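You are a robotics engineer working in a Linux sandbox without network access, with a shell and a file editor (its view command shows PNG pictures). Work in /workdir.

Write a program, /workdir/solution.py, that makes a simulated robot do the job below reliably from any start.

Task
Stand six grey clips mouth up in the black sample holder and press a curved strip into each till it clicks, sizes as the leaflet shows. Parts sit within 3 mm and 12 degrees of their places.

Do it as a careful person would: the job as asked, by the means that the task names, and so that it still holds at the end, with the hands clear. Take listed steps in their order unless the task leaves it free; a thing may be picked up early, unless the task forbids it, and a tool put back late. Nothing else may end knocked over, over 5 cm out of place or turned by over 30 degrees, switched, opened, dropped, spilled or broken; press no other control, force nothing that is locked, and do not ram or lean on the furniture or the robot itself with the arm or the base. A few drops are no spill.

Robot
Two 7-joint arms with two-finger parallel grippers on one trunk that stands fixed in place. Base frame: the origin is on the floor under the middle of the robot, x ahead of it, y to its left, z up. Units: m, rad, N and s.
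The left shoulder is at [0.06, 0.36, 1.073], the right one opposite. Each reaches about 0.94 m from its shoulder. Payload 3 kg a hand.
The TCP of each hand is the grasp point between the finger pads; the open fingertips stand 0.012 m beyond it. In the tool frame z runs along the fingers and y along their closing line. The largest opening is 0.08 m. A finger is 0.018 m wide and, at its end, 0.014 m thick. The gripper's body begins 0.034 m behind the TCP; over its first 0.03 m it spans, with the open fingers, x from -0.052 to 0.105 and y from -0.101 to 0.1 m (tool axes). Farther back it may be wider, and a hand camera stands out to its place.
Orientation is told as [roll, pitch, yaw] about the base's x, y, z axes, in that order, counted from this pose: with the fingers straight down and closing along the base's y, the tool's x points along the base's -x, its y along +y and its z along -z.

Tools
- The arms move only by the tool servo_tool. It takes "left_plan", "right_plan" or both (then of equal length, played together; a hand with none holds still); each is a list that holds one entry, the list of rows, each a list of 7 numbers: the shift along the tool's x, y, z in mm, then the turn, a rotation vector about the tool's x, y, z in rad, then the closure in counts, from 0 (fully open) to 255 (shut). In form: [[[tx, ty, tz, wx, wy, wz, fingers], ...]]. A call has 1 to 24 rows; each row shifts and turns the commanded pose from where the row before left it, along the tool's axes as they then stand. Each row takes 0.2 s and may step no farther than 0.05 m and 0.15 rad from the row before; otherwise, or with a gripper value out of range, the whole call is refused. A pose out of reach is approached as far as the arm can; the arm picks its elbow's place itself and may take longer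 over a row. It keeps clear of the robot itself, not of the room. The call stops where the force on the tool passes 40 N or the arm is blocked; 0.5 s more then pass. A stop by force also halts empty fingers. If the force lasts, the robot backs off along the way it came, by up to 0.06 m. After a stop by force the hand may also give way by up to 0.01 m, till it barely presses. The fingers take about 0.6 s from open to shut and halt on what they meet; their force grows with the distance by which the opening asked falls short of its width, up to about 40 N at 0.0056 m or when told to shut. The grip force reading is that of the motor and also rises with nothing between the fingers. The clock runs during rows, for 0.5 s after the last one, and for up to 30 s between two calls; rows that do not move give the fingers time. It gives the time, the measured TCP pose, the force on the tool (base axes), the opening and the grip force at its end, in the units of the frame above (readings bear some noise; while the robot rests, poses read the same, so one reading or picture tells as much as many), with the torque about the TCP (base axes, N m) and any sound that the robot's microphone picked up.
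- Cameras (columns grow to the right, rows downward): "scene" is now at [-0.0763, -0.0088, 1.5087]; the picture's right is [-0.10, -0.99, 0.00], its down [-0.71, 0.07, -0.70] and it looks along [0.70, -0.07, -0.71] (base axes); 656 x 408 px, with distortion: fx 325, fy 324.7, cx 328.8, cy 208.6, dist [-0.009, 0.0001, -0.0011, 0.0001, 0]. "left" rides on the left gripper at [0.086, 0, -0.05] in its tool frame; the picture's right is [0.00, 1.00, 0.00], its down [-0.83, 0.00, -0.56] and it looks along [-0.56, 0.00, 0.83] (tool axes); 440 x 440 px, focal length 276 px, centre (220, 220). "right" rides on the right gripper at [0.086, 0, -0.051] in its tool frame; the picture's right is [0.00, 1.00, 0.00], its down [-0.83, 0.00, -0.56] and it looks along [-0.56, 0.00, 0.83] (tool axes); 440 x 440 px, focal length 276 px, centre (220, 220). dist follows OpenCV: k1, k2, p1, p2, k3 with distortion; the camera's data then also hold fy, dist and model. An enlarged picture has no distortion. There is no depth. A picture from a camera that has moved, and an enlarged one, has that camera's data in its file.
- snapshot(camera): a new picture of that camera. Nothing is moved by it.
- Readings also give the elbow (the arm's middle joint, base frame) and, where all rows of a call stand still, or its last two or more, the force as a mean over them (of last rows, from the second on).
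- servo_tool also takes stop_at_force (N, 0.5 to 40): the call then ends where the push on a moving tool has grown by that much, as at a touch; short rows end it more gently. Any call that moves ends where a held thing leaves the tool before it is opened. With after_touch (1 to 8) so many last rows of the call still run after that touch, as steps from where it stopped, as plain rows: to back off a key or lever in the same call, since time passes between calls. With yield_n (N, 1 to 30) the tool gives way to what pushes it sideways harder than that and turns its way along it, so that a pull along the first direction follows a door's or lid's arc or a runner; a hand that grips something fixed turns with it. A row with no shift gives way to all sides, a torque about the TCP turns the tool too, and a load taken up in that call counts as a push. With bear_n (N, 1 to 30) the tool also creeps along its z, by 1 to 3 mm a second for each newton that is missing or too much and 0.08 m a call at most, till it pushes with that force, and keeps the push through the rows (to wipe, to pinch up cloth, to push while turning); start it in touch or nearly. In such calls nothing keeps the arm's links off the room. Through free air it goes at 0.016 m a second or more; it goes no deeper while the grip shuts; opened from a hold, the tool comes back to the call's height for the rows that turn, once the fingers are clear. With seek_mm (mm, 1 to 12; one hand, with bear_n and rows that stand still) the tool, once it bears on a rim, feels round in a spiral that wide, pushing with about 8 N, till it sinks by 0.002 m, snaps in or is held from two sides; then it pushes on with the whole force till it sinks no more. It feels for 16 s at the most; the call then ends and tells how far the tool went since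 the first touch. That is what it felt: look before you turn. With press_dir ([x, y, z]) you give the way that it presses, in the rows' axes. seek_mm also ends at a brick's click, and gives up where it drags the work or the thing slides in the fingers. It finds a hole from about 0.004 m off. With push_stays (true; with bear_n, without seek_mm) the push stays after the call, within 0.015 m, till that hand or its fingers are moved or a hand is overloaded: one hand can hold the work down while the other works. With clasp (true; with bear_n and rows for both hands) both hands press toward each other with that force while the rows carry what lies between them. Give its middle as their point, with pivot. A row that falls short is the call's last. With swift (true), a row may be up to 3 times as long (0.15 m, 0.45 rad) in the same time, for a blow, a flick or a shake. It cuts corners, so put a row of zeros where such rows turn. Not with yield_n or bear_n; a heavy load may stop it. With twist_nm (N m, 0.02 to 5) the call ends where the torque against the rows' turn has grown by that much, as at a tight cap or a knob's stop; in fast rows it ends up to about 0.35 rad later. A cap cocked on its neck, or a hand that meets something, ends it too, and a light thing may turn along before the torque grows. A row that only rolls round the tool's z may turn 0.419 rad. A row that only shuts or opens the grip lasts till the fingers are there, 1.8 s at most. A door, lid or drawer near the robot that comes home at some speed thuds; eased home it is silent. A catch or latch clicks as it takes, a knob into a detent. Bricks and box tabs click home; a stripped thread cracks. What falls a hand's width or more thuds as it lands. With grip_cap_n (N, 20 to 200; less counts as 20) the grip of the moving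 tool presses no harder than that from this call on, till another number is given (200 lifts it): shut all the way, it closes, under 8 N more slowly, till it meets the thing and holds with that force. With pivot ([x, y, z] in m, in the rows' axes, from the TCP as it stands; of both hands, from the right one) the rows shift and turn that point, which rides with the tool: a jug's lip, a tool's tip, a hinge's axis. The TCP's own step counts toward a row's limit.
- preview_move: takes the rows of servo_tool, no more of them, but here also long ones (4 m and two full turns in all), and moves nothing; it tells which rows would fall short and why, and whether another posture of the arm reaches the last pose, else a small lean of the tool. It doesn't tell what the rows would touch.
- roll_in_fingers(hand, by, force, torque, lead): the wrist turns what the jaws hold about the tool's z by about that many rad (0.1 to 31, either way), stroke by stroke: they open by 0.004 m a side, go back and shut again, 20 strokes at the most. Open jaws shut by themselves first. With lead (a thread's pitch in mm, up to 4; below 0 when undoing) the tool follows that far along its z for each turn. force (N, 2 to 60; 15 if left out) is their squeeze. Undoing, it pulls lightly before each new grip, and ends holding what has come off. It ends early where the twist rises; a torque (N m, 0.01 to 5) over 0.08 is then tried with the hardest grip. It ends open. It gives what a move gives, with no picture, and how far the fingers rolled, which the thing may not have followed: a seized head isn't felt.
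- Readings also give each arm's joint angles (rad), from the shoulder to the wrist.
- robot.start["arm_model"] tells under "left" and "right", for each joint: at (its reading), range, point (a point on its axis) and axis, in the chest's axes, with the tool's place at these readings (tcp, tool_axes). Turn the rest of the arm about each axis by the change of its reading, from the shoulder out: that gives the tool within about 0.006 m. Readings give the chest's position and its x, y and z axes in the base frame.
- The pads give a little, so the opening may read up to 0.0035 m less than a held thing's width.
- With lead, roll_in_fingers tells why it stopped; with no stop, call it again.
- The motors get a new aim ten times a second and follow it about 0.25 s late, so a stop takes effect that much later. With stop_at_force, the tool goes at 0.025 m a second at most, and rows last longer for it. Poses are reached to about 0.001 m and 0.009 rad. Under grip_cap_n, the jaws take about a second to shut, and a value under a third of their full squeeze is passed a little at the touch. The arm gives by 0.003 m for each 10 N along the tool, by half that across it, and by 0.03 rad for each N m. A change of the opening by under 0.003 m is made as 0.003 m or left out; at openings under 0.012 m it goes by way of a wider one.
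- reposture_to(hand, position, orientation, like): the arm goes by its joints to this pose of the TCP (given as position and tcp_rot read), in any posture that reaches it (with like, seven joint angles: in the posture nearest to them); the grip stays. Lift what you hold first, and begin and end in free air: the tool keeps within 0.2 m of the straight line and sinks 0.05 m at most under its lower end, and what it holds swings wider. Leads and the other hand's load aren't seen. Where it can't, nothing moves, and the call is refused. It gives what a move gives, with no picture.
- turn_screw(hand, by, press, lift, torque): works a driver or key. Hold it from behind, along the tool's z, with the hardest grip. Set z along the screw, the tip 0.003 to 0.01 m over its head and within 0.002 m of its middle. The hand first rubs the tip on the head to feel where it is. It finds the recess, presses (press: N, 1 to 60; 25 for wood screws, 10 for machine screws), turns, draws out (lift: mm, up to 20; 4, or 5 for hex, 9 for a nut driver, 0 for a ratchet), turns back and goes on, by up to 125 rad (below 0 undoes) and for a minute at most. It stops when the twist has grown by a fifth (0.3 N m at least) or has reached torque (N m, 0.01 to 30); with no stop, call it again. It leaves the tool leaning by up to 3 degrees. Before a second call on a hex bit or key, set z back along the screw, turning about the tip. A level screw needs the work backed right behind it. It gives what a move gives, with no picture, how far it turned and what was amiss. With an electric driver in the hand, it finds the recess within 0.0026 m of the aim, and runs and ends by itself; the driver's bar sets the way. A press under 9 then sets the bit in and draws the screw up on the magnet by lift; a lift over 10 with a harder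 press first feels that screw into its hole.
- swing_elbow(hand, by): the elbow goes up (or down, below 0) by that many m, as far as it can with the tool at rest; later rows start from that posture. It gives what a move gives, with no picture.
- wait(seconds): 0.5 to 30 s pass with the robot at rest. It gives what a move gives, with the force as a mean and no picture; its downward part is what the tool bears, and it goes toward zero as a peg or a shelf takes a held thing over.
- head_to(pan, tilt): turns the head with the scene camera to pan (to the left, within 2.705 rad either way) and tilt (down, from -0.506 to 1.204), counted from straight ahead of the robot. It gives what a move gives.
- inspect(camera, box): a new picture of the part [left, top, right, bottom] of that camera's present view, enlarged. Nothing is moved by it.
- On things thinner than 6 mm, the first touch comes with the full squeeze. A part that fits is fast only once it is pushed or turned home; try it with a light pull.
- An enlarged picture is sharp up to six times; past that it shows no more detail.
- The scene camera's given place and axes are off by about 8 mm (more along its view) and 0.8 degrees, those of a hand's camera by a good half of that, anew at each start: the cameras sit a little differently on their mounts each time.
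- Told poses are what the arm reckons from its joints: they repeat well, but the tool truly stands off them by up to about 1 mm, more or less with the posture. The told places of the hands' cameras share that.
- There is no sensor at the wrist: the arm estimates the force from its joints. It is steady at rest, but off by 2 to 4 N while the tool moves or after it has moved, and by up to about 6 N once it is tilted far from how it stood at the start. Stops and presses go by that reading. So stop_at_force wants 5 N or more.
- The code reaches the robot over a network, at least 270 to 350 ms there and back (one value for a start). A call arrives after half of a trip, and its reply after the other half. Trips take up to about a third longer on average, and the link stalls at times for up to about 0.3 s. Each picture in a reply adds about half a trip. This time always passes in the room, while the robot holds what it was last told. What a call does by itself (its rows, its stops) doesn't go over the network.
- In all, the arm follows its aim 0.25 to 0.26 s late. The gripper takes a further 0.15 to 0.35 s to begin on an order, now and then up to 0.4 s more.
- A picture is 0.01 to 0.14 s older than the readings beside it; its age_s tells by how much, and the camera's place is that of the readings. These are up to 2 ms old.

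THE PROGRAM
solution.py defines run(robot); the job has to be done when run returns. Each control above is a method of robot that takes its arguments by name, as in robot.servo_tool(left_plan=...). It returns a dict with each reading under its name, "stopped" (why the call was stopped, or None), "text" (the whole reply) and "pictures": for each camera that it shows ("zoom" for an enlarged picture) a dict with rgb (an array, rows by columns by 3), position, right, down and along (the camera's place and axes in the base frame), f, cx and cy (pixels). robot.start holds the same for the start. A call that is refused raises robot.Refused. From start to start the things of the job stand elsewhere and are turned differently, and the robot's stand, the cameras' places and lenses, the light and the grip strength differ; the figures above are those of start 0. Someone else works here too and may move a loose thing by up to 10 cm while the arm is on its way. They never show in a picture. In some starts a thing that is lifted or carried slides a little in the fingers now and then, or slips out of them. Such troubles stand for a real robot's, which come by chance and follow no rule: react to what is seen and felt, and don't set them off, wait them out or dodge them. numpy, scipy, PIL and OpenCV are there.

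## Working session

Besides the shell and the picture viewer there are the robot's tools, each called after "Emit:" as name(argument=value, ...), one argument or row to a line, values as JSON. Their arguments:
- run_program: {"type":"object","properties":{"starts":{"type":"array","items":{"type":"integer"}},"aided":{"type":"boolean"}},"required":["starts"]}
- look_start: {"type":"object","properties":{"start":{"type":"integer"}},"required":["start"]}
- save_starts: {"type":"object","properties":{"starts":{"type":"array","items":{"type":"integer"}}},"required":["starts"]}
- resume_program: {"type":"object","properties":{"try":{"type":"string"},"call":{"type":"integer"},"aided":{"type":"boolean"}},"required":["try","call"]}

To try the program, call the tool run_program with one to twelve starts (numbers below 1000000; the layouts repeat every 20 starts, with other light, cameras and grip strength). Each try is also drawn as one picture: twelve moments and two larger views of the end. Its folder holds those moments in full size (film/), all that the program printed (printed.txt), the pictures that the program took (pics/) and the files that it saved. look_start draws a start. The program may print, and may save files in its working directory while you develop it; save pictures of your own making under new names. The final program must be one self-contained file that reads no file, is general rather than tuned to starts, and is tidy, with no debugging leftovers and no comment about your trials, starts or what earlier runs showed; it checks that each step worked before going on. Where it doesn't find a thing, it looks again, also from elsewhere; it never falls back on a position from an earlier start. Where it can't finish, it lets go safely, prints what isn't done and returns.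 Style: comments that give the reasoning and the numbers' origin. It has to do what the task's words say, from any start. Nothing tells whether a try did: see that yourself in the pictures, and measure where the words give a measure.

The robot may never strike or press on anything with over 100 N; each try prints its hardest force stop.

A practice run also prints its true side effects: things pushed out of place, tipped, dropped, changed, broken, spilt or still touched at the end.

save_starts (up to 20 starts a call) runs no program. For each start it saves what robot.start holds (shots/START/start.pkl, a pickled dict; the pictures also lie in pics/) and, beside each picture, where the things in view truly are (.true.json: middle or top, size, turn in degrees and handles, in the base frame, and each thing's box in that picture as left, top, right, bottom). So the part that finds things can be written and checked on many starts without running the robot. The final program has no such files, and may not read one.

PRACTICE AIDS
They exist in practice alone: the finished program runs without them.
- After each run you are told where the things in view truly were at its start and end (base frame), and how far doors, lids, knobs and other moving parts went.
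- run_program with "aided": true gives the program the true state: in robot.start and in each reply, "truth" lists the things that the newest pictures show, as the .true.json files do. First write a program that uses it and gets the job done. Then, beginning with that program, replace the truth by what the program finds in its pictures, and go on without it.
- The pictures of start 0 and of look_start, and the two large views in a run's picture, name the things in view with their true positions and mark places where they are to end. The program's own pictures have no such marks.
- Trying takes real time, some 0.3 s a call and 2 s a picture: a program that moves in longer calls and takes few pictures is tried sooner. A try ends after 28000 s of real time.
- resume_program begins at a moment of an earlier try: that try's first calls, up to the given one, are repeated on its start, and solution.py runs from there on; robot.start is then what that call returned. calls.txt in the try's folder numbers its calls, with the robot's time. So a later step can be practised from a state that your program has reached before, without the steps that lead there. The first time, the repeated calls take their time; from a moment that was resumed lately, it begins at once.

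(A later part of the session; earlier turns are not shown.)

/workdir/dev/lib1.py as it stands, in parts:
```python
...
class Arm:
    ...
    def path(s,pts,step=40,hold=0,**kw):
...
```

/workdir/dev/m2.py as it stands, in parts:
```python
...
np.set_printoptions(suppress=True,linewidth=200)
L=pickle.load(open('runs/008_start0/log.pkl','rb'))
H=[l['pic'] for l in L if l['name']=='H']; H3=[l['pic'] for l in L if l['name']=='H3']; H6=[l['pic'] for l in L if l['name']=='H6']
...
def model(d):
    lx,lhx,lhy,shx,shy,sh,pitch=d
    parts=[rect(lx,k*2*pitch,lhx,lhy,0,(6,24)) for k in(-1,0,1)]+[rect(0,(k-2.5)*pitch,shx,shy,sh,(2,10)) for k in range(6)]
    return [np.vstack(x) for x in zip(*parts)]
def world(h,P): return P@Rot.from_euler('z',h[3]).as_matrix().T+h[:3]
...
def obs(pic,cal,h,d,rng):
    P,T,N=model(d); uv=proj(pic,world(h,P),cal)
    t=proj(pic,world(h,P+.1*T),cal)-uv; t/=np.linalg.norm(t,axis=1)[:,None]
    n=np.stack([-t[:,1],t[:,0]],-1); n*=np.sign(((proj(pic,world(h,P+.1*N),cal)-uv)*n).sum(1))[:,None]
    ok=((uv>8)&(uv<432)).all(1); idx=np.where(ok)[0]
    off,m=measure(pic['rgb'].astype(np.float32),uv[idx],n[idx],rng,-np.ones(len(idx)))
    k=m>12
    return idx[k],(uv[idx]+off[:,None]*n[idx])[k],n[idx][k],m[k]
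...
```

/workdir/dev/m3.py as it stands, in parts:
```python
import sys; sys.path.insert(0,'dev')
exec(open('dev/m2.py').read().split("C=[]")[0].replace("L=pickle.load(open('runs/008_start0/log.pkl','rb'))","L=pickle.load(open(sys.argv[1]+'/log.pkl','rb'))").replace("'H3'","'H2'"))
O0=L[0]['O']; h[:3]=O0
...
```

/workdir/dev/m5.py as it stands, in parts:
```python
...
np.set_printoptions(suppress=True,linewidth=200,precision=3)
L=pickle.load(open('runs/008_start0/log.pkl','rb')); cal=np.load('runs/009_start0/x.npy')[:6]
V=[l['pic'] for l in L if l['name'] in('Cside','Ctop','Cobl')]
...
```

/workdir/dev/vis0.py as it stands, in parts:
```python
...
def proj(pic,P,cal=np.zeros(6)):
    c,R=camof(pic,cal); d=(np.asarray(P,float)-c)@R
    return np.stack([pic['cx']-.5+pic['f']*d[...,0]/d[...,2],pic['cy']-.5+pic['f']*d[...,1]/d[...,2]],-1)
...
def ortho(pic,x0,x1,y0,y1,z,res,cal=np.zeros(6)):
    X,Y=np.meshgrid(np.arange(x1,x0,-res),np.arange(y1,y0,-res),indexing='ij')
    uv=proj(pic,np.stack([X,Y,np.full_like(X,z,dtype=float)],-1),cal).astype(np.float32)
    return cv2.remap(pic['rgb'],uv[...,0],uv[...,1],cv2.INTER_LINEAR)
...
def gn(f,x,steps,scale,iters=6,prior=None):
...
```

View /workdir/pics/m.png

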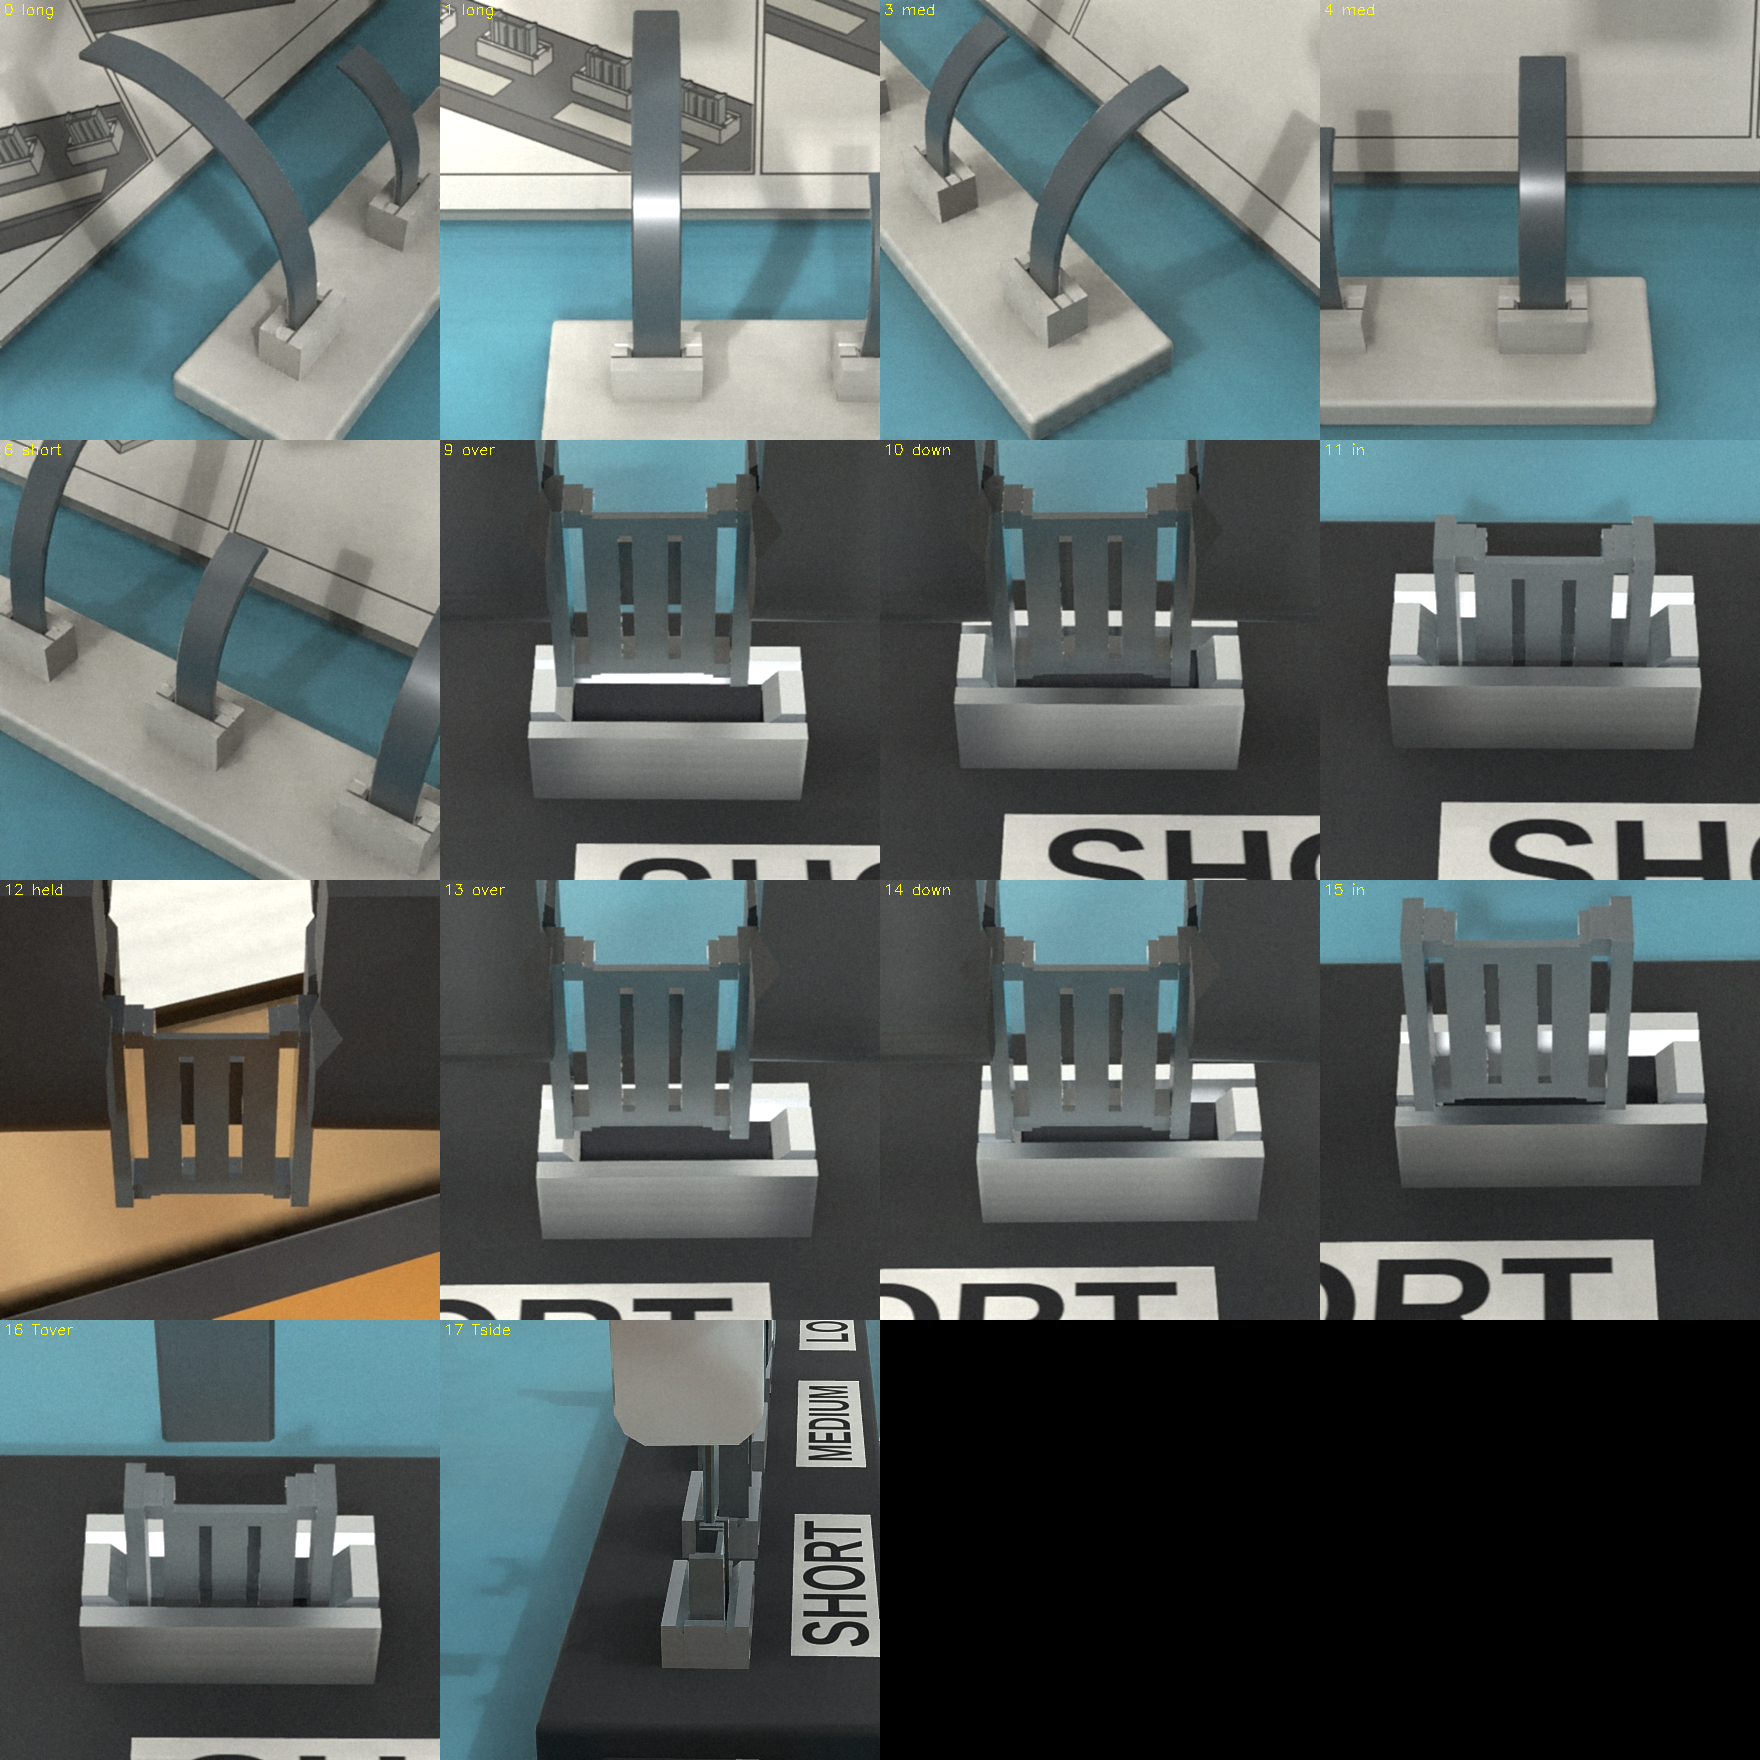

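```bash
cd /workdir; cat > dev/m6.py <<'E'
import sys; sys.path.insert(0,'dev')
from vis0 import *
np.set_printoptions(suppress=True,linewidth=200,precision=3)
# 1. edge bias against gamma
src=open('dev/m2.py').read().split("C=[]")[0]
for run in ('runs/009_start0','runs/009_start11'):
  for gam in (1,1.6,2.2,2.8):
    exec(src.replace("runs/008_start0",run).replace("'H3'","'H2'").replace("pic['rgb'].astype(np.float32)","(255*(pic['rgb']/255.)**gam).astype(np.float32)").replace("m>12","m>5"))
    res=[]
    for pics in (H,H3):
        x=np.load(run+'/x.npy')
        O=[obs(p,x[:6],x[6:10],x[10:],2) for p in pics]
        def f(x):
            P=world(x[6:10],model(x[10:])[0])
            return np.concatenate([((proj(p,P[i],x[:6])-q)*n).sum(1)/p['f']*130 for p,(i,q,n,m) in zip(pics,O)])
        x,r=gn(f,x,np.r_[[.01]*3,[1e-4]*3,[.01]*3,1e-4,[.01]*6,0],0.2,iters=3); res.append(x[10:16])
    print(run,gam,*res)
E
python3 dev/m6.py
cat > dev/m7.py <<'E'
import sys; sys.path.insert(0,'dev')
from vis0 import *
L=pickle.load(open('runs/009_start0/log.pkl','rb')); cal=np.load('runs/009_start0/x.npy')[:6]
H=[l['pic'] for l in L if l['name']=='H']
def grid(im,x1,y1,res):
    im=im[...,::-1].copy()
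    for y in range(-620,40,20):
        u=int((y1-y)/res); cv2.line(im,(u,0),(u,8),(0,0,255),1)
        if y%100==0: cv2.putText(im,str(y),(u,22),0,.4,(0,0,255))
    for x in range(520,960,20):
        v=int((x1-x)/res); cv2.line(im,(0,v),(8,v),(0,0,255),1)
        if x%100==0: cv2.putText(im,str(x),(10,v),0,.4,(0,0,255))
    return im
a=grid(ortho(H[0],530,900,-440,20,740,0.5,cal),900,20,.5)
b=grid(ortho(L[0]['pic'],530,900,-640,-180,740,0.5,cal),900,-180,.5)
cv2.imwrite('pics/m.png',np.hstack([a,b]))
E
python3 dev/m7.py
```

```text
runs/009_start0 1 [-17.051   6.282  25.253   5.92   10.855   5.839] [-17.027   6.15   25.16    5.78   10.765   5.831]
runs/009_start0 1.6 [-17.035   6.152  25.149   5.79   10.746   5.842] [-17.019   6.08   25.103   5.714  10.706   5.824]
runs/009_start0 2.2 [-17.024   6.069  25.077   5.705  10.672   5.842] [-17.016   6.035  25.063   5.67   10.667   5.82 ]
runs/009_start0 2.8 [-17.02    6.011  25.024   5.647  10.621   5.838] [-17.016   6.004  25.035   5.639  10.64    5.816]
runs/009_start11 1 [-17.057   6.355  25.312   5.984  10.935   5.67 ] [-17.025   6.189  25.164   5.809  10.807   5.8  ]
runs/009_start11 1.6 [-17.044   6.192  25.171   5.82   10.793   5.678] [-17.018   6.104  25.087   5.728  10.733   5.798]
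runs/009_start11 2.2 [-17.043   6.072  25.06    5.7    10.687   5.673] [-17.016   6.04   25.03    5.666  10.676   5.797]
runs/009_start11 2.8 [-17.044   5.987  24.978   5.611  10.607   5.667] [-17.016   5.994  24.988   5.622  10.633   5.798]
```

View /workdir/pics/m.png

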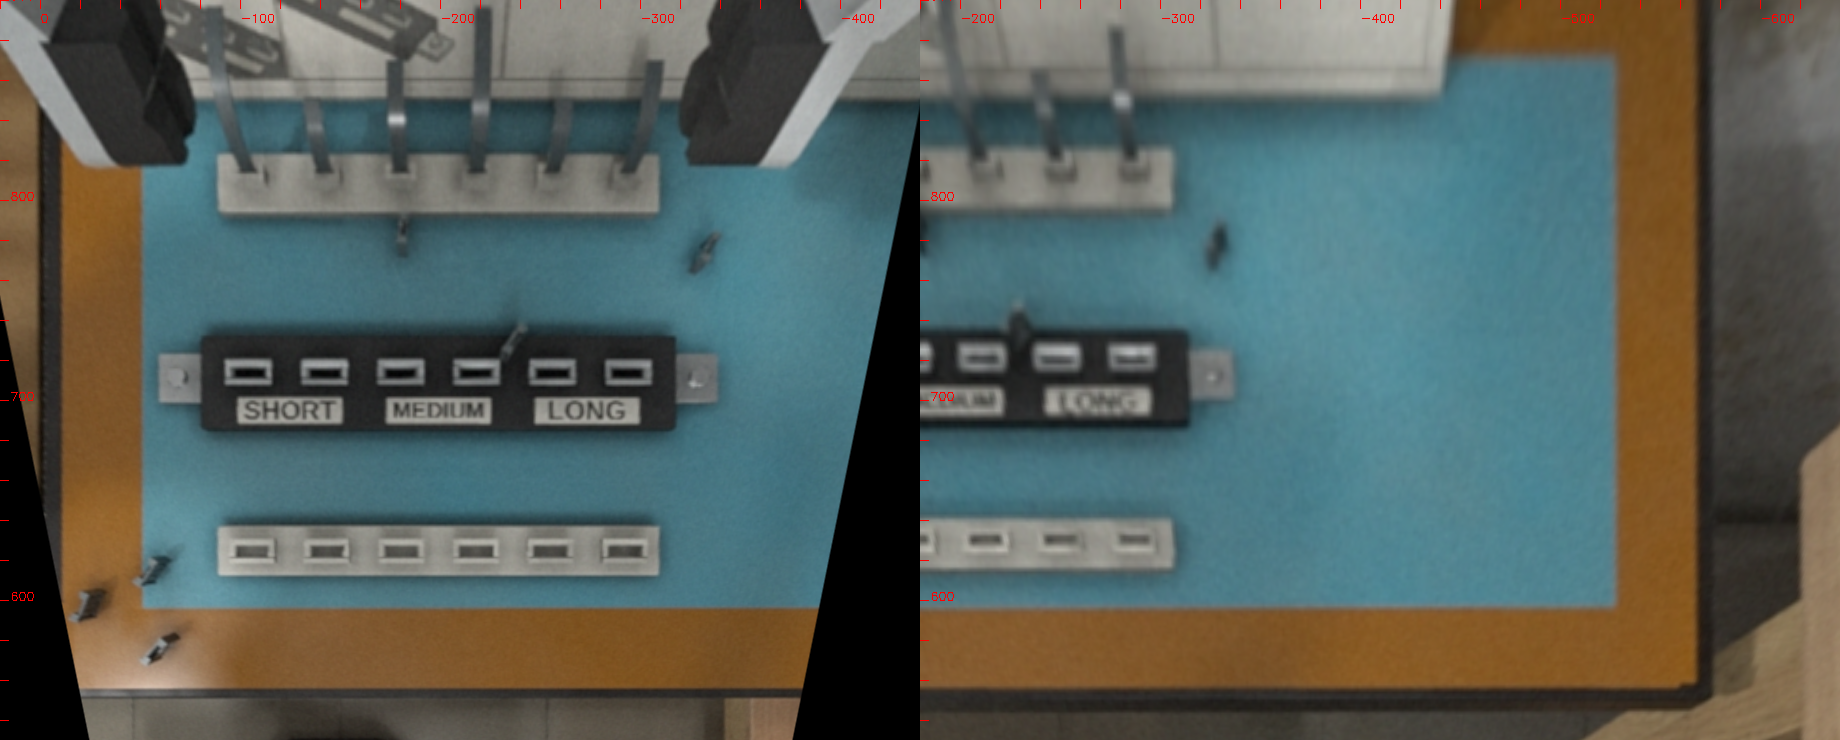

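```bash
cd /workdir; ls; ls dev runs; cat dev/lib1.py; cat dev/vis0.py
```

```text
dev
pics
runs
shots
solution.py
start0
t1.py
t2.py
dev:
clipx.pkl
e1.py
e2.py
e3.py
e4.py
e5.py
e6.py
e7.py
lib0.py
lib1.py
m1.py
m2.py
m3.py
m4.py
m5.py
m6.py
m7.py
mont.py
show.py
vis0.py
x0.npy

runs:
002_start1
003_start0
004_start0
005_start0
006_start0
007_start0
008_start0
009_start0
009_start11
010_start0
011_start0
import numpy as np, cv2, pickle, json
from scipy.spatial.transform import Rotation as Rot
R0=np.diag([-1.,1.,-1.])
def ypr(a): return Rot.from_euler('ZYX',a,degrees=True).as_matrix()@R0
LOG=[]
class Arm:
    def __init__(s,robot,side):
        s.robot=robot; s.side=side; s.take(robot.start); s.grip=0
        s.cp=s.p.copy(); s.ca=s.a.copy()
    def take(s,r):
        s.r=r
        s.p=np.array(r[s.side+'_position'])*1000; s.a=np.degrees(r[s.side+'_tcp_rot'][::-1]); s.R=ypr(s.a)
        if hasattr(s,'ca'): s.a[0]+=360*round((s.ca[0]-s.a[0])/360)
        s.w=r[s.side+'_width']*1000; s.F=np.array(r[s.side+'_ft_force']); s.q=r[s.side+'_joint angles']
        return r
    def path(s,pts,step=40,hold=0,**kw):
        rows=[]
        for p,a in pts:
            p=np.array(p,float); a=s.ca if a is None else np.array(a,float)
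            n=int(max(1,np.ceil(np.linalg.norm(p-s.cp)/step),np.ceil(np.abs(a-s.ca).sum()/8)))
            for i in range(n):
                R=ypr(s.ca+(a-s.ca)*i/n); R2=ypr(s.ca+(a-s.ca)*(i+1)/n)
                rows.append([float(v) for v in np.r_[R.T@(p-s.cp)/n,Rot.from_matrix(R.T@R2).as_rotvec(),s.grip]])
            s.cp=p; s.ca=a
        rows+=[[0,0,0,0,0,0,s.grip]]*hold
        while rows:
            r=s.take(s.robot.servo_tool(**{s.side+'_plan':[rows[:24]]},**kw)); rows=rows[24:]
            if r['stopped']: print('STOPPED',r['stopped']); break
        if r['stopped'] or np.linalg.norm(s.p-s.cp)>3:
            if not r['stopped']: print('short',s.cp,s.p)
            s.cp=s.p.copy(); s.ca=s.a.copy()
        return r
    def move(s,p,a=None,**kw): return s.path([(p,a)],**kw)
    def opening(s,mm,hold=0,**kw):
        s.grip=float(np.clip(255*(1-mm/80),0,255))
        return s.take(s.robot.servo_tool(**{s.side+'_plan':[[[0,0,0,0,0,0,s.grip]]*(1+hold)]},**kw))
    def rec(s,name,pic):
        LOG.append(dict(name=name,pic=pic,p=s.p,a=s.a,w=s.w,q=s.q,side=s.side)); return pic
    def snap(s,name): return s.rec(name,s.robot.snapshot(camera=s.side)['pictures'][s.side])
    def zoom(s,name,P,half):
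        d=(np.array(P)-s.p)@s.R-[86,0,-50.5]
        z=d@[-0.562,0,0.827]; c=220+276*np.array([d[1],d@[-0.827,0,-0.562]])/z
        c=np.clip(c,half,440-half)
        box=[int(round(v)) for v in (c[0]-half,c[1]-half,c[0]+half,c[1]+half)]
        return s.rec(name,s.robot.inspect(camera=s.side,box=box)['pictures']['zoom'])
    def view(s,P,d,yaw,pitch):
        R=ypr([yaw,pitch,0]); s.move(np.array(P)-R@(np.array([-0.562,0,0.827])*d+[86,0,-50.5]),[yaw,pitch,0])
def save(): pickle.dump(LOG,open('log.pkl','wb'))
import numpy as np, cv2, pickle
from scipy.spatial.transform import Rotation as Rot
from scipy.optimize import least_squares
def camof(pic,cal=np.zeros(6)):
    R=np.column_stack([pic['right'],pic['down'],pic['along']]); R=Rot.from_matrix(R).as_matrix()
    return np.array(pic['position'])*1000+R@cal[:3], R@Rot.from_rotvec(cal[3:6]).as_matrix()
def proj(pic,P,cal=np.zeros(6)):
    c,R=camof(pic,cal); d=(np.asarray(P,float)-c)@R
    return np.stack([pic['cx']-.5+pic['f']*d[...,0]/d[...,2],pic['cy']-.5+pic['f']*d[...,1]/d[...,2]],-1)
def back(pic,uv,z,cal=np.zeros(6)):
    c,R=camof(pic,cal); uv=np.asarray(uv,float)
    d=np.stack([(uv[...,0]+.5-pic['cx'])/pic['f'],(uv[...,1]+.5-pic['cy'])/pic['f'],np.ones(uv.shape[:-1])],-1)@R.T
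    return c+d*((z-c[2])/d[...,2])[...,None]
def ortho(pic,x0,x1,y0,y1,z,res,cal=np.zeros(6)):
    X,Y=np.meshgrid(np.arange(x1,x0,-res),np.arange(y1,y0,-res),indexing='ij')
    uv=proj(pic,np.stack([X,Y,np.full_like(X,z,dtype=float)],-1),cal).astype(np.float32)
    return cv2.remap(pic['rgb'],uv[...,0],uv[...,1],cv2.INTER_LINEAR)
def samp(img,uv):
    uv=uv.astype(np.float32)
    return cv2.remap(img,uv[...,0],uv[...,1],cv2.INTER_CUBIC,borderMode=cv2.BORDER_REPLICATE)
def measure(img,uv,n,rng,pol=None):
    s=np.arange(-rng-1,rng+1.01,0.5)
    t=np.stack([-n[:,1],n[:,0]],-1)
    pr=sum(samp(img,uv[:,None]+s[None,:,None]*n[:,None]+k*t[:,None]) for k in (-1,0,1))/3
    g=pr[:,2:]-pr[:,:-2]; s=s[1:-1]
    m=np.sqrt((g**2).mean(-1)) if pol is None else np.maximum(g.mean(-1)*pol[:,None],0)
    i=np.argmax(m[:,1:-1],1)+1; r=np.arange(len(i))
    a,b,c=m[r,i-1],m[r,i],m[r,i+1]
    ok=(b>=a)&(b>=c)
    off=s[i]+0.25*(a-c)/np.minimum(a-2*b+c,-1e-6)
    return off,b*ok
def mont(z,c):
    z=list(z)
    while len(z)%c: z.append(np.zeros_like(z[0]))
    return np.vstack([np.hstack(z[i:i+c]) for i in range(0,len(z),c)])
def gn(f,x,steps,scale,iters=6,prior=None):
    x=np.array(x,float); x0=x.copy(); steps=np.asarray(steps,float); free=np.where(steps>0)[0]
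    for it in range(iters):
        r=f(x); s=max(scale,1.5*np.median(abs(r))) 
        J=np.stack([(f(x+np.eye(len(x))[k]*steps[k])-r)/steps[k] for k in free],1)
        w=1/(1+(r/s)**2)/s**2
        A=J.T@(J*w[:,None]); b=J.T@(r*w)
        if prior is not None:
            pw=1/np.asarray(prior,float)[free]**2; A=A+np.diag(pw); b=b+pw*(x-x0)[free]
        x[free]-=np.linalg.solve(A+1e-9*np.eye(len(free)),b)
    return x,f(x)
def box_edges(B,step=0.5):
    """B: (n,2,3) lo/hi. points, tangents of the true (sharp) edges of the union."""
    P=[];T=[]
    for lo,hi in B:
        for k in range(3):
            a,b=(k+1)%3,(k+2)%3; n=max(1,int((hi[k]-lo[k])/step))
            for u in (lo[a],hi[a]):
                for v in (lo[b],hi[b]):
                    p=np.zeros((n,3)); p[:,k]=lo[k]+(hi[k]-lo[k])*(np.arange(n)+.5)/n; p[:,a]=u; p[:,b]=v
                    P.append(p); T.append(np.tile(np.eye(3)[k],(n,1)))
    P=np.vstack(P);T=np.vstack(T); A=np.roll(T,1,1); Bv=np.roll(T,2,1)
    cnt=sum((((P+.02*(s*A+t*Bv))[:,None]>B[None,:,0])&((P+.02*(s*A+t*Bv))[:,None]<B[None,:,1])).all(-1).any(-1).astype(int) for s in(-1,1) for t in(-1,1))
    k=cnt%2==1
    return P[k],T[k]
def visible(P,eye,B):
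    d=eye-P; d/=np.linalg.norm(d,axis=1)[:,None]; inv=1/np.where(abs(d)<1e-9,1e-9,d)
    t0=(B[None,:,0]-P[:,None])*inv[:,None]; t1=(B[None,:,1]-P[:,None])*inv[:,None]
    a=np.maximum(np.minimum(t0,t1).max(-1),0); b=np.maximum(t0,t1).min(-1)
    return ~((b-a)>0.03).any(1)
```

```bash
cd /workdir; cat dev/e7.py; cat dev/m5.py; cat dev/m3.py; cat dev/show.py
```

```text
def run(robot):
    A=Arm(robot,'right'); L=Arm(robot,'left')
    out=open('out.txt','w')
    def say(t): print(t,A.r['time'],np.round(A.p,1),np.round(A.a,1),A.w,A.r['right_finger_force'],A.F,A.r['stopped'],[l for l in A.r['text'].split('\n') if ':' not in l or l.split(':')[0] not in A.r or 'ound' in l or 'click' in l],file=out,flush=True)
    A.move([680,-200,880],[0,0,0])
    for name,P,yaws in (('long',[822,-110,770],(-55,0,25)),('med',[815,-290,767],(55,0,-25)),('short',[811,-254,764],(35,-35))):
        for yaw in yaws:
            A.view(P,170,yaw,-12); A.zoom(name,P,58)
    A.move([680,-200,880],[0,0,0])
    for C,yaw,S in (([615.3,-60.5,740],55,[710.2,-108.9,748]),([599.5,-29.6,740],67,[710.2,-144.9,748])):
        C=np.array(C);S=np.array(S)
        A.grip=255*(1-24/80)
        A.move(C+[0,0,60],[yaw,0,0]); A.move(C+[0,0,19.5],step=10)
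        A.opening(0,grip_cap_n=40); say('shut')
        A.move(C+[0,0,50],step=20); say('lift'); A.zoom('held',A.p-[0,0,8],45)
        A.move(S+[0,0,42],[0,0,0],step=20);  say('carry'); A.move(S+[0,0,28],step=10); say('over'); A.zoom('over',A.p-[0,0,14],45)
        A.move(S+[0,0,17],step=2,stop_at_force=6); say('down'); A.zoom('down',A.p-[0,0,14],45)
        A.opening(22); say('open')
        A.move(S+[0,0,40],step=10); A.zoom('in',S+[0,0,8],37)
    S=np.array([710.2,-108.9,748])
    T=np.array([808,-145,774.])
    A.opening(20)
    A.move([710,-145,820]); A.move(T+[0,0,40],[0,3,0]);  A.move(T,step=10)
    A.opening(0,grip_cap_n=40); say('shut')
    A.move(T+[0,0,30],step=10); say('lift'); 
    A.move(S+[0,0,60],[0,0,0],step=20); A.move(S+[2,0,46],step=10); say('over'); A.zoom('Tover',S+[0,0,14],37)
    L.move([560,150,950],[-70,-30,0])
    L.view(S+[0,0,14],190,-90,-35); L.zoom('Tside',S+[0,0,14],37)
    save()
import sys; sys.path.insert(0,'dev')
from vis0 import *
np.set_printoptions(suppress=True,linewidth=200,precision=3)
L=pickle.load(open('runs/008_start0/log.pkl','rb')); cal=np.load('runs/009_start0/x.npy')[:6]
V=[l['pic'] for l in L if l['name'] in('Cside','Ctop','Cobl')]
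def W(x,P): return np.asarray(P,float)@Rot.from_euler('z',x[3]).as_matrix().T+x[:3]
names='a pw pt H gx mx ty my pz0 pz1 gz0 gz1 b0 b1 b2 b3 s0 s1 sz0 sz1 k0 k1 f1 by'.split()
d0=np.array([7.2,5.85,2.2,14,4.55,3.8,1.6,.85,.6,13.15,.45,13.4,.2,1.45,12.45,13.7,1.25,2.2,1.9,11.9,4.75,9.7,1.65,1.55])
def boxes(d):
    a,pw,pt,H,gx,mx,ty,my,pz0,pz1,gz0,gz1,b0,b1,b2,b3,s0,s1,sz0,sz1,k0,k1,f1,by=d
    half=[(pw,a,-pt,pt,0,H),(mx,gx,-ty,ty,gz0,gz1),(gx,pw,-by,by,b0,b1),(gx,pw,-by,by,b2,b3),(s1,mx,-ty,-my,sz0,sz1)]
    B=half+[(-x1,-x0,*r) for x0,x1,*r in half]+[(-s0,s0,-ty,-my,sz0,sz1),(-mx,mx,-ty,-my,sz1,pz1),(-mx,mx,-ty,-my,f1,sz0),(-mx,mx,-ty,ty,pz0,f1),(-mx,mx,my,ty,k0,k1)]
    return np.array(B,float).reshape(-1,3,2).transpose(0,2,1)
def raw(B,N):
    P=[];T=[]
    for (lo,hi),nn in zip(B,N):
        for k in range(3):
            a,b=(k+1)%3,(k+2)%3; n=nn[k]
            for u in (lo[a],hi[a]):
                for v in (lo[b],hi[b]):
                    p=np.zeros((n,3)); p[:,k]=lo[k]+(hi[k]-lo[k])*(np.arange(n)+.5)/n; p[:,a]=u; p[:,b]=v; P.append(p);T.append(np.tile(np.eye(3)[k],(n,1)))
    return np.vstack(P),np.vstack(T)
B=boxes(d0); N=np.maximum(1,((B[:,1]-B[:,0])/0.4).astype(int))
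P0,T=raw(B,N); A=np.roll(T,1,1); Bv=np.roll(T,2,1)
cnt=sum((((P0+.07*(s*A+t*Bv))[:,None]>B[None,:,0])&((P0+.07*(s*A+t*Bv))[:,None]<B[None,:,1])).all(-1).any(-1).astype(int) for s in(-1,1) for t in(-1,1))
keep=cnt%2==1; T=T[keep]; P0=P0[keep]
Jd=np.stack([(raw(boxes(d0+e*.01),N)[0][keep]-P0)/.01 for e in np.eye(len(d0))],-1)
X=[np.array([577.9,-64,740,2.405]) for p in V]; d=d0.copy()
def geom(p,x,d):
    P=P0+Jd@(d-d0); c,R=camof(p,cal); vis=visible(P,(c-x[:3])@Rot.from_euler('z',x[3]).as_matrix(),boxes(d))
    uv=proj(p,W(x,P),cal); t=proj(p,W(x,P+.1*T),cal)-uv; t/=np.linalg.norm(t,axis=1)[:,None]
    return np.where(vis)[0],uv[vis],np.stack([-t[:,1],t[:,0]],-1)[vis]
SH=[]
for p,x in zip(V,X):
    img=p['rgb'].astype(np.float32); i,uv,n=geom(p,x,d)
    g=cv2.GaussianBlur(img,(0,0),2); gx=cv2.Sobel(g,-1,1,0); gy=cv2.Sobel(g,-1,0,1)
    S=np.array([(a,b) for a in range(-30,31,2) for b in range(-30,31,2)])
    q=uv[None]+S[:,None]; ins=((q>2)&(q<437)).all(-1)
    sc=(np.minimum(np.linalg.norm(samp(gx,q)*n[None,:,0,None]+samp(gy,q)*n[None,:,1,None],axis=-1),40)*ins).sum(1)
    SH.append(S[np.argmax(sc)])
for rng in (5,4,3,2,2):
    O=[]
    for j,(p,x) in enumerate(zip(V,X)):
        i,uv,n=geom(p,x,d); uv=uv+SH[j]; SH[j]=0; k=((uv>8)&(uv<432)).all(1)
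        off,m=measure(p['rgb'].astype(np.float32),uv[k],n[k],rng); g=m>3
        O.append((i[k][g],(uv[k]+off[:,None]*n[k])[g],n[k][g]))
    nd=len(d0)
    def f(v):
        P=P0+Jd@(v[:nd]-d0)
        return np.concatenate([((proj(p,W(v[nd+4*j:nd+4*j+4],P[i]),cal)-q)*n).sum(1) for j,(p,(i,q,n)) in enumerate(zip(V,O))]+[(v[nd+2::4]-740)*3]*30)
    v,r=gn(f,np.r_[d,np.ravel(X)],np.r_[[.01]*nd,[.01,.01,.01,1e-4]*len(V)],0.4,iters=4,prior=np.r_[[.1]*nd,[2,2,1,.05]*len(V)])
    d=v[:nd]; X=v[nd:].reshape(-1,4); print(np.median(abs(r)))
print(dict(zip(names,np.round(d,2).tolist()))); print(X)
ims=[]
for p,x in zip(V,X):
    im=np.clip(p['rgb'][...,::-1]*1.5,0,255).astype(np.uint8)
    for u in geom(p,x,d)[1]: cv2.circle(im,tuple(np.round(u).astype(int)),0,(0,0,255),-1)
    ims.append(im)
cv2.imwrite('pics/m.png',mont([ims[k] for k in (1,4,5,7)],2))
import sys; sys.path.insert(0,'dev')
exec(open('dev/m2.py').read().split("C=[]")[0].replace("L=pickle.load(open('runs/008_start0/log.pkl','rb'))","L=pickle.load(open(sys.argv[1]+'/log.pkl','rb'))").replace("'H3'","'H2'"))
O0=L[0]['O']; h[:3]=O0
C=[]
for p in H:
    o=ortho(p,O0[0]-40,O0[0]+40,O0[1]-140,O0[1]+140,748,0.2).min(-1)
    m=(o>90).astype(np.uint8)
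    for c in cv2.findContours(m,cv2.RETR_EXTERNAL,cv2.CHAIN_APPROX_NONE)[0]:
        (u,v),(w,hh),a=cv2.minAreaRect(c)
        if 46<max(w,hh)*.2<56 and 11<min(w,hh)*.2<15:
            b=cv2.boxPoints(((u,v),(w,hh),a)); W=np.c_[O0[0]+40-b[:,1]*.2,O0[1]+140-b[:,0]*.2,np.full(4,748)]
            k=round((W[:,1].mean()-O0[1])/72); s=np.sign(W-W.mean(0))
            C.append((p,proj(p,W),k,s))
print(len(C))
def f(x):
    lx,lhx,lhy,shx,shy,sh,pitch=x[10:]
    return np.concatenate([(proj(p,world(x[6:10],s*[lhx,lhy,0]+[lx,2*pitch*k,0]),x[:6])-uv).ravel() for p,uv,k,s in C])
st=np.r_[[.01]*3,[1e-4]*3,[.01]*3,1e-4,[.01]*7]
s1=st.copy(); s1[[10,13,14,15]]=0
x,r=gn(f,np.r_[cal,h,d],s1,0.3); print(np.round(x,4),np.median(abs(r)))
x[13:16]=5.8,11.5,5.8
for it,(pics,rng) in enumerate(((H,3),(H,2),(H3,3),(H3,2),(H3,2))):
    O=[obs(p,x[:6],x[6:10],x[10:],rng) for p in pics]
    def f(x):
        P=world(x[6:10],model(x[10:])[0])
        return np.concatenate([((proj(p,P[i],x[:6])-q)*n).sum(1)/p['f']*130 for p,(i,q,n,m) in zip(pics,O)])
    x,r=gn(f,x,st,0.2); print(np.round(x,4),np.median(abs(r)))
# each view on its own
for p in H3:
    y=x.copy()
    for rng in (5,3,2):
        i,q,n,m=obs(p,y[:6],y[6:10],y[10:],rng)
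        def f(y): return ((proj(p,world(y[6:10],model(y[10:])[0])[i],y[:6])-q)*n).sum(1)
        s2=np.zeros(17); s2[6:10]=st[6:10]
        y,r=gn(f,y,s2,0.3)
    print(np.round(y[6:10]-x[6:10],3),len(r),np.round(np.median(abs(r)),3))
np.save(sys.argv[1]+'/x.npy',x)
import sys,pickle; sys.path.insert(0,'/workdir/dev')
from vis0 import *
L=pickle.load(open(sys.argv[1]+'/log.pkl','rb')); L=[l for l in L if 'pic' in l]
cols=int(sys.argv[2]); sel=sys.argv[3:]
ims=[]
for i,l in enumerate(L):
    if sel and not any((s==str(i)) or (':' in s and int(s.split(':')[0])<=i<int(s.split(':')[1])) or s==l['name'] for s in sel): continue
    im=cv2.rotate(l['pic']['rgb'],cv2.ROTATE_180)[...,::-1]; im=np.clip(im*1.25,0,255).astype(np.uint8)
    im=cv2.resize(im,(440,440)) if im.shape[:2]!=(440,440) else im.copy()
    cv2.putText(im,f"{i} {l['name']}",(3,14),0,0.5,(0,255,255),1); ims.append(im)
cv2.imwrite('/workdir/pics/m.png',mont(ims,cols))
```

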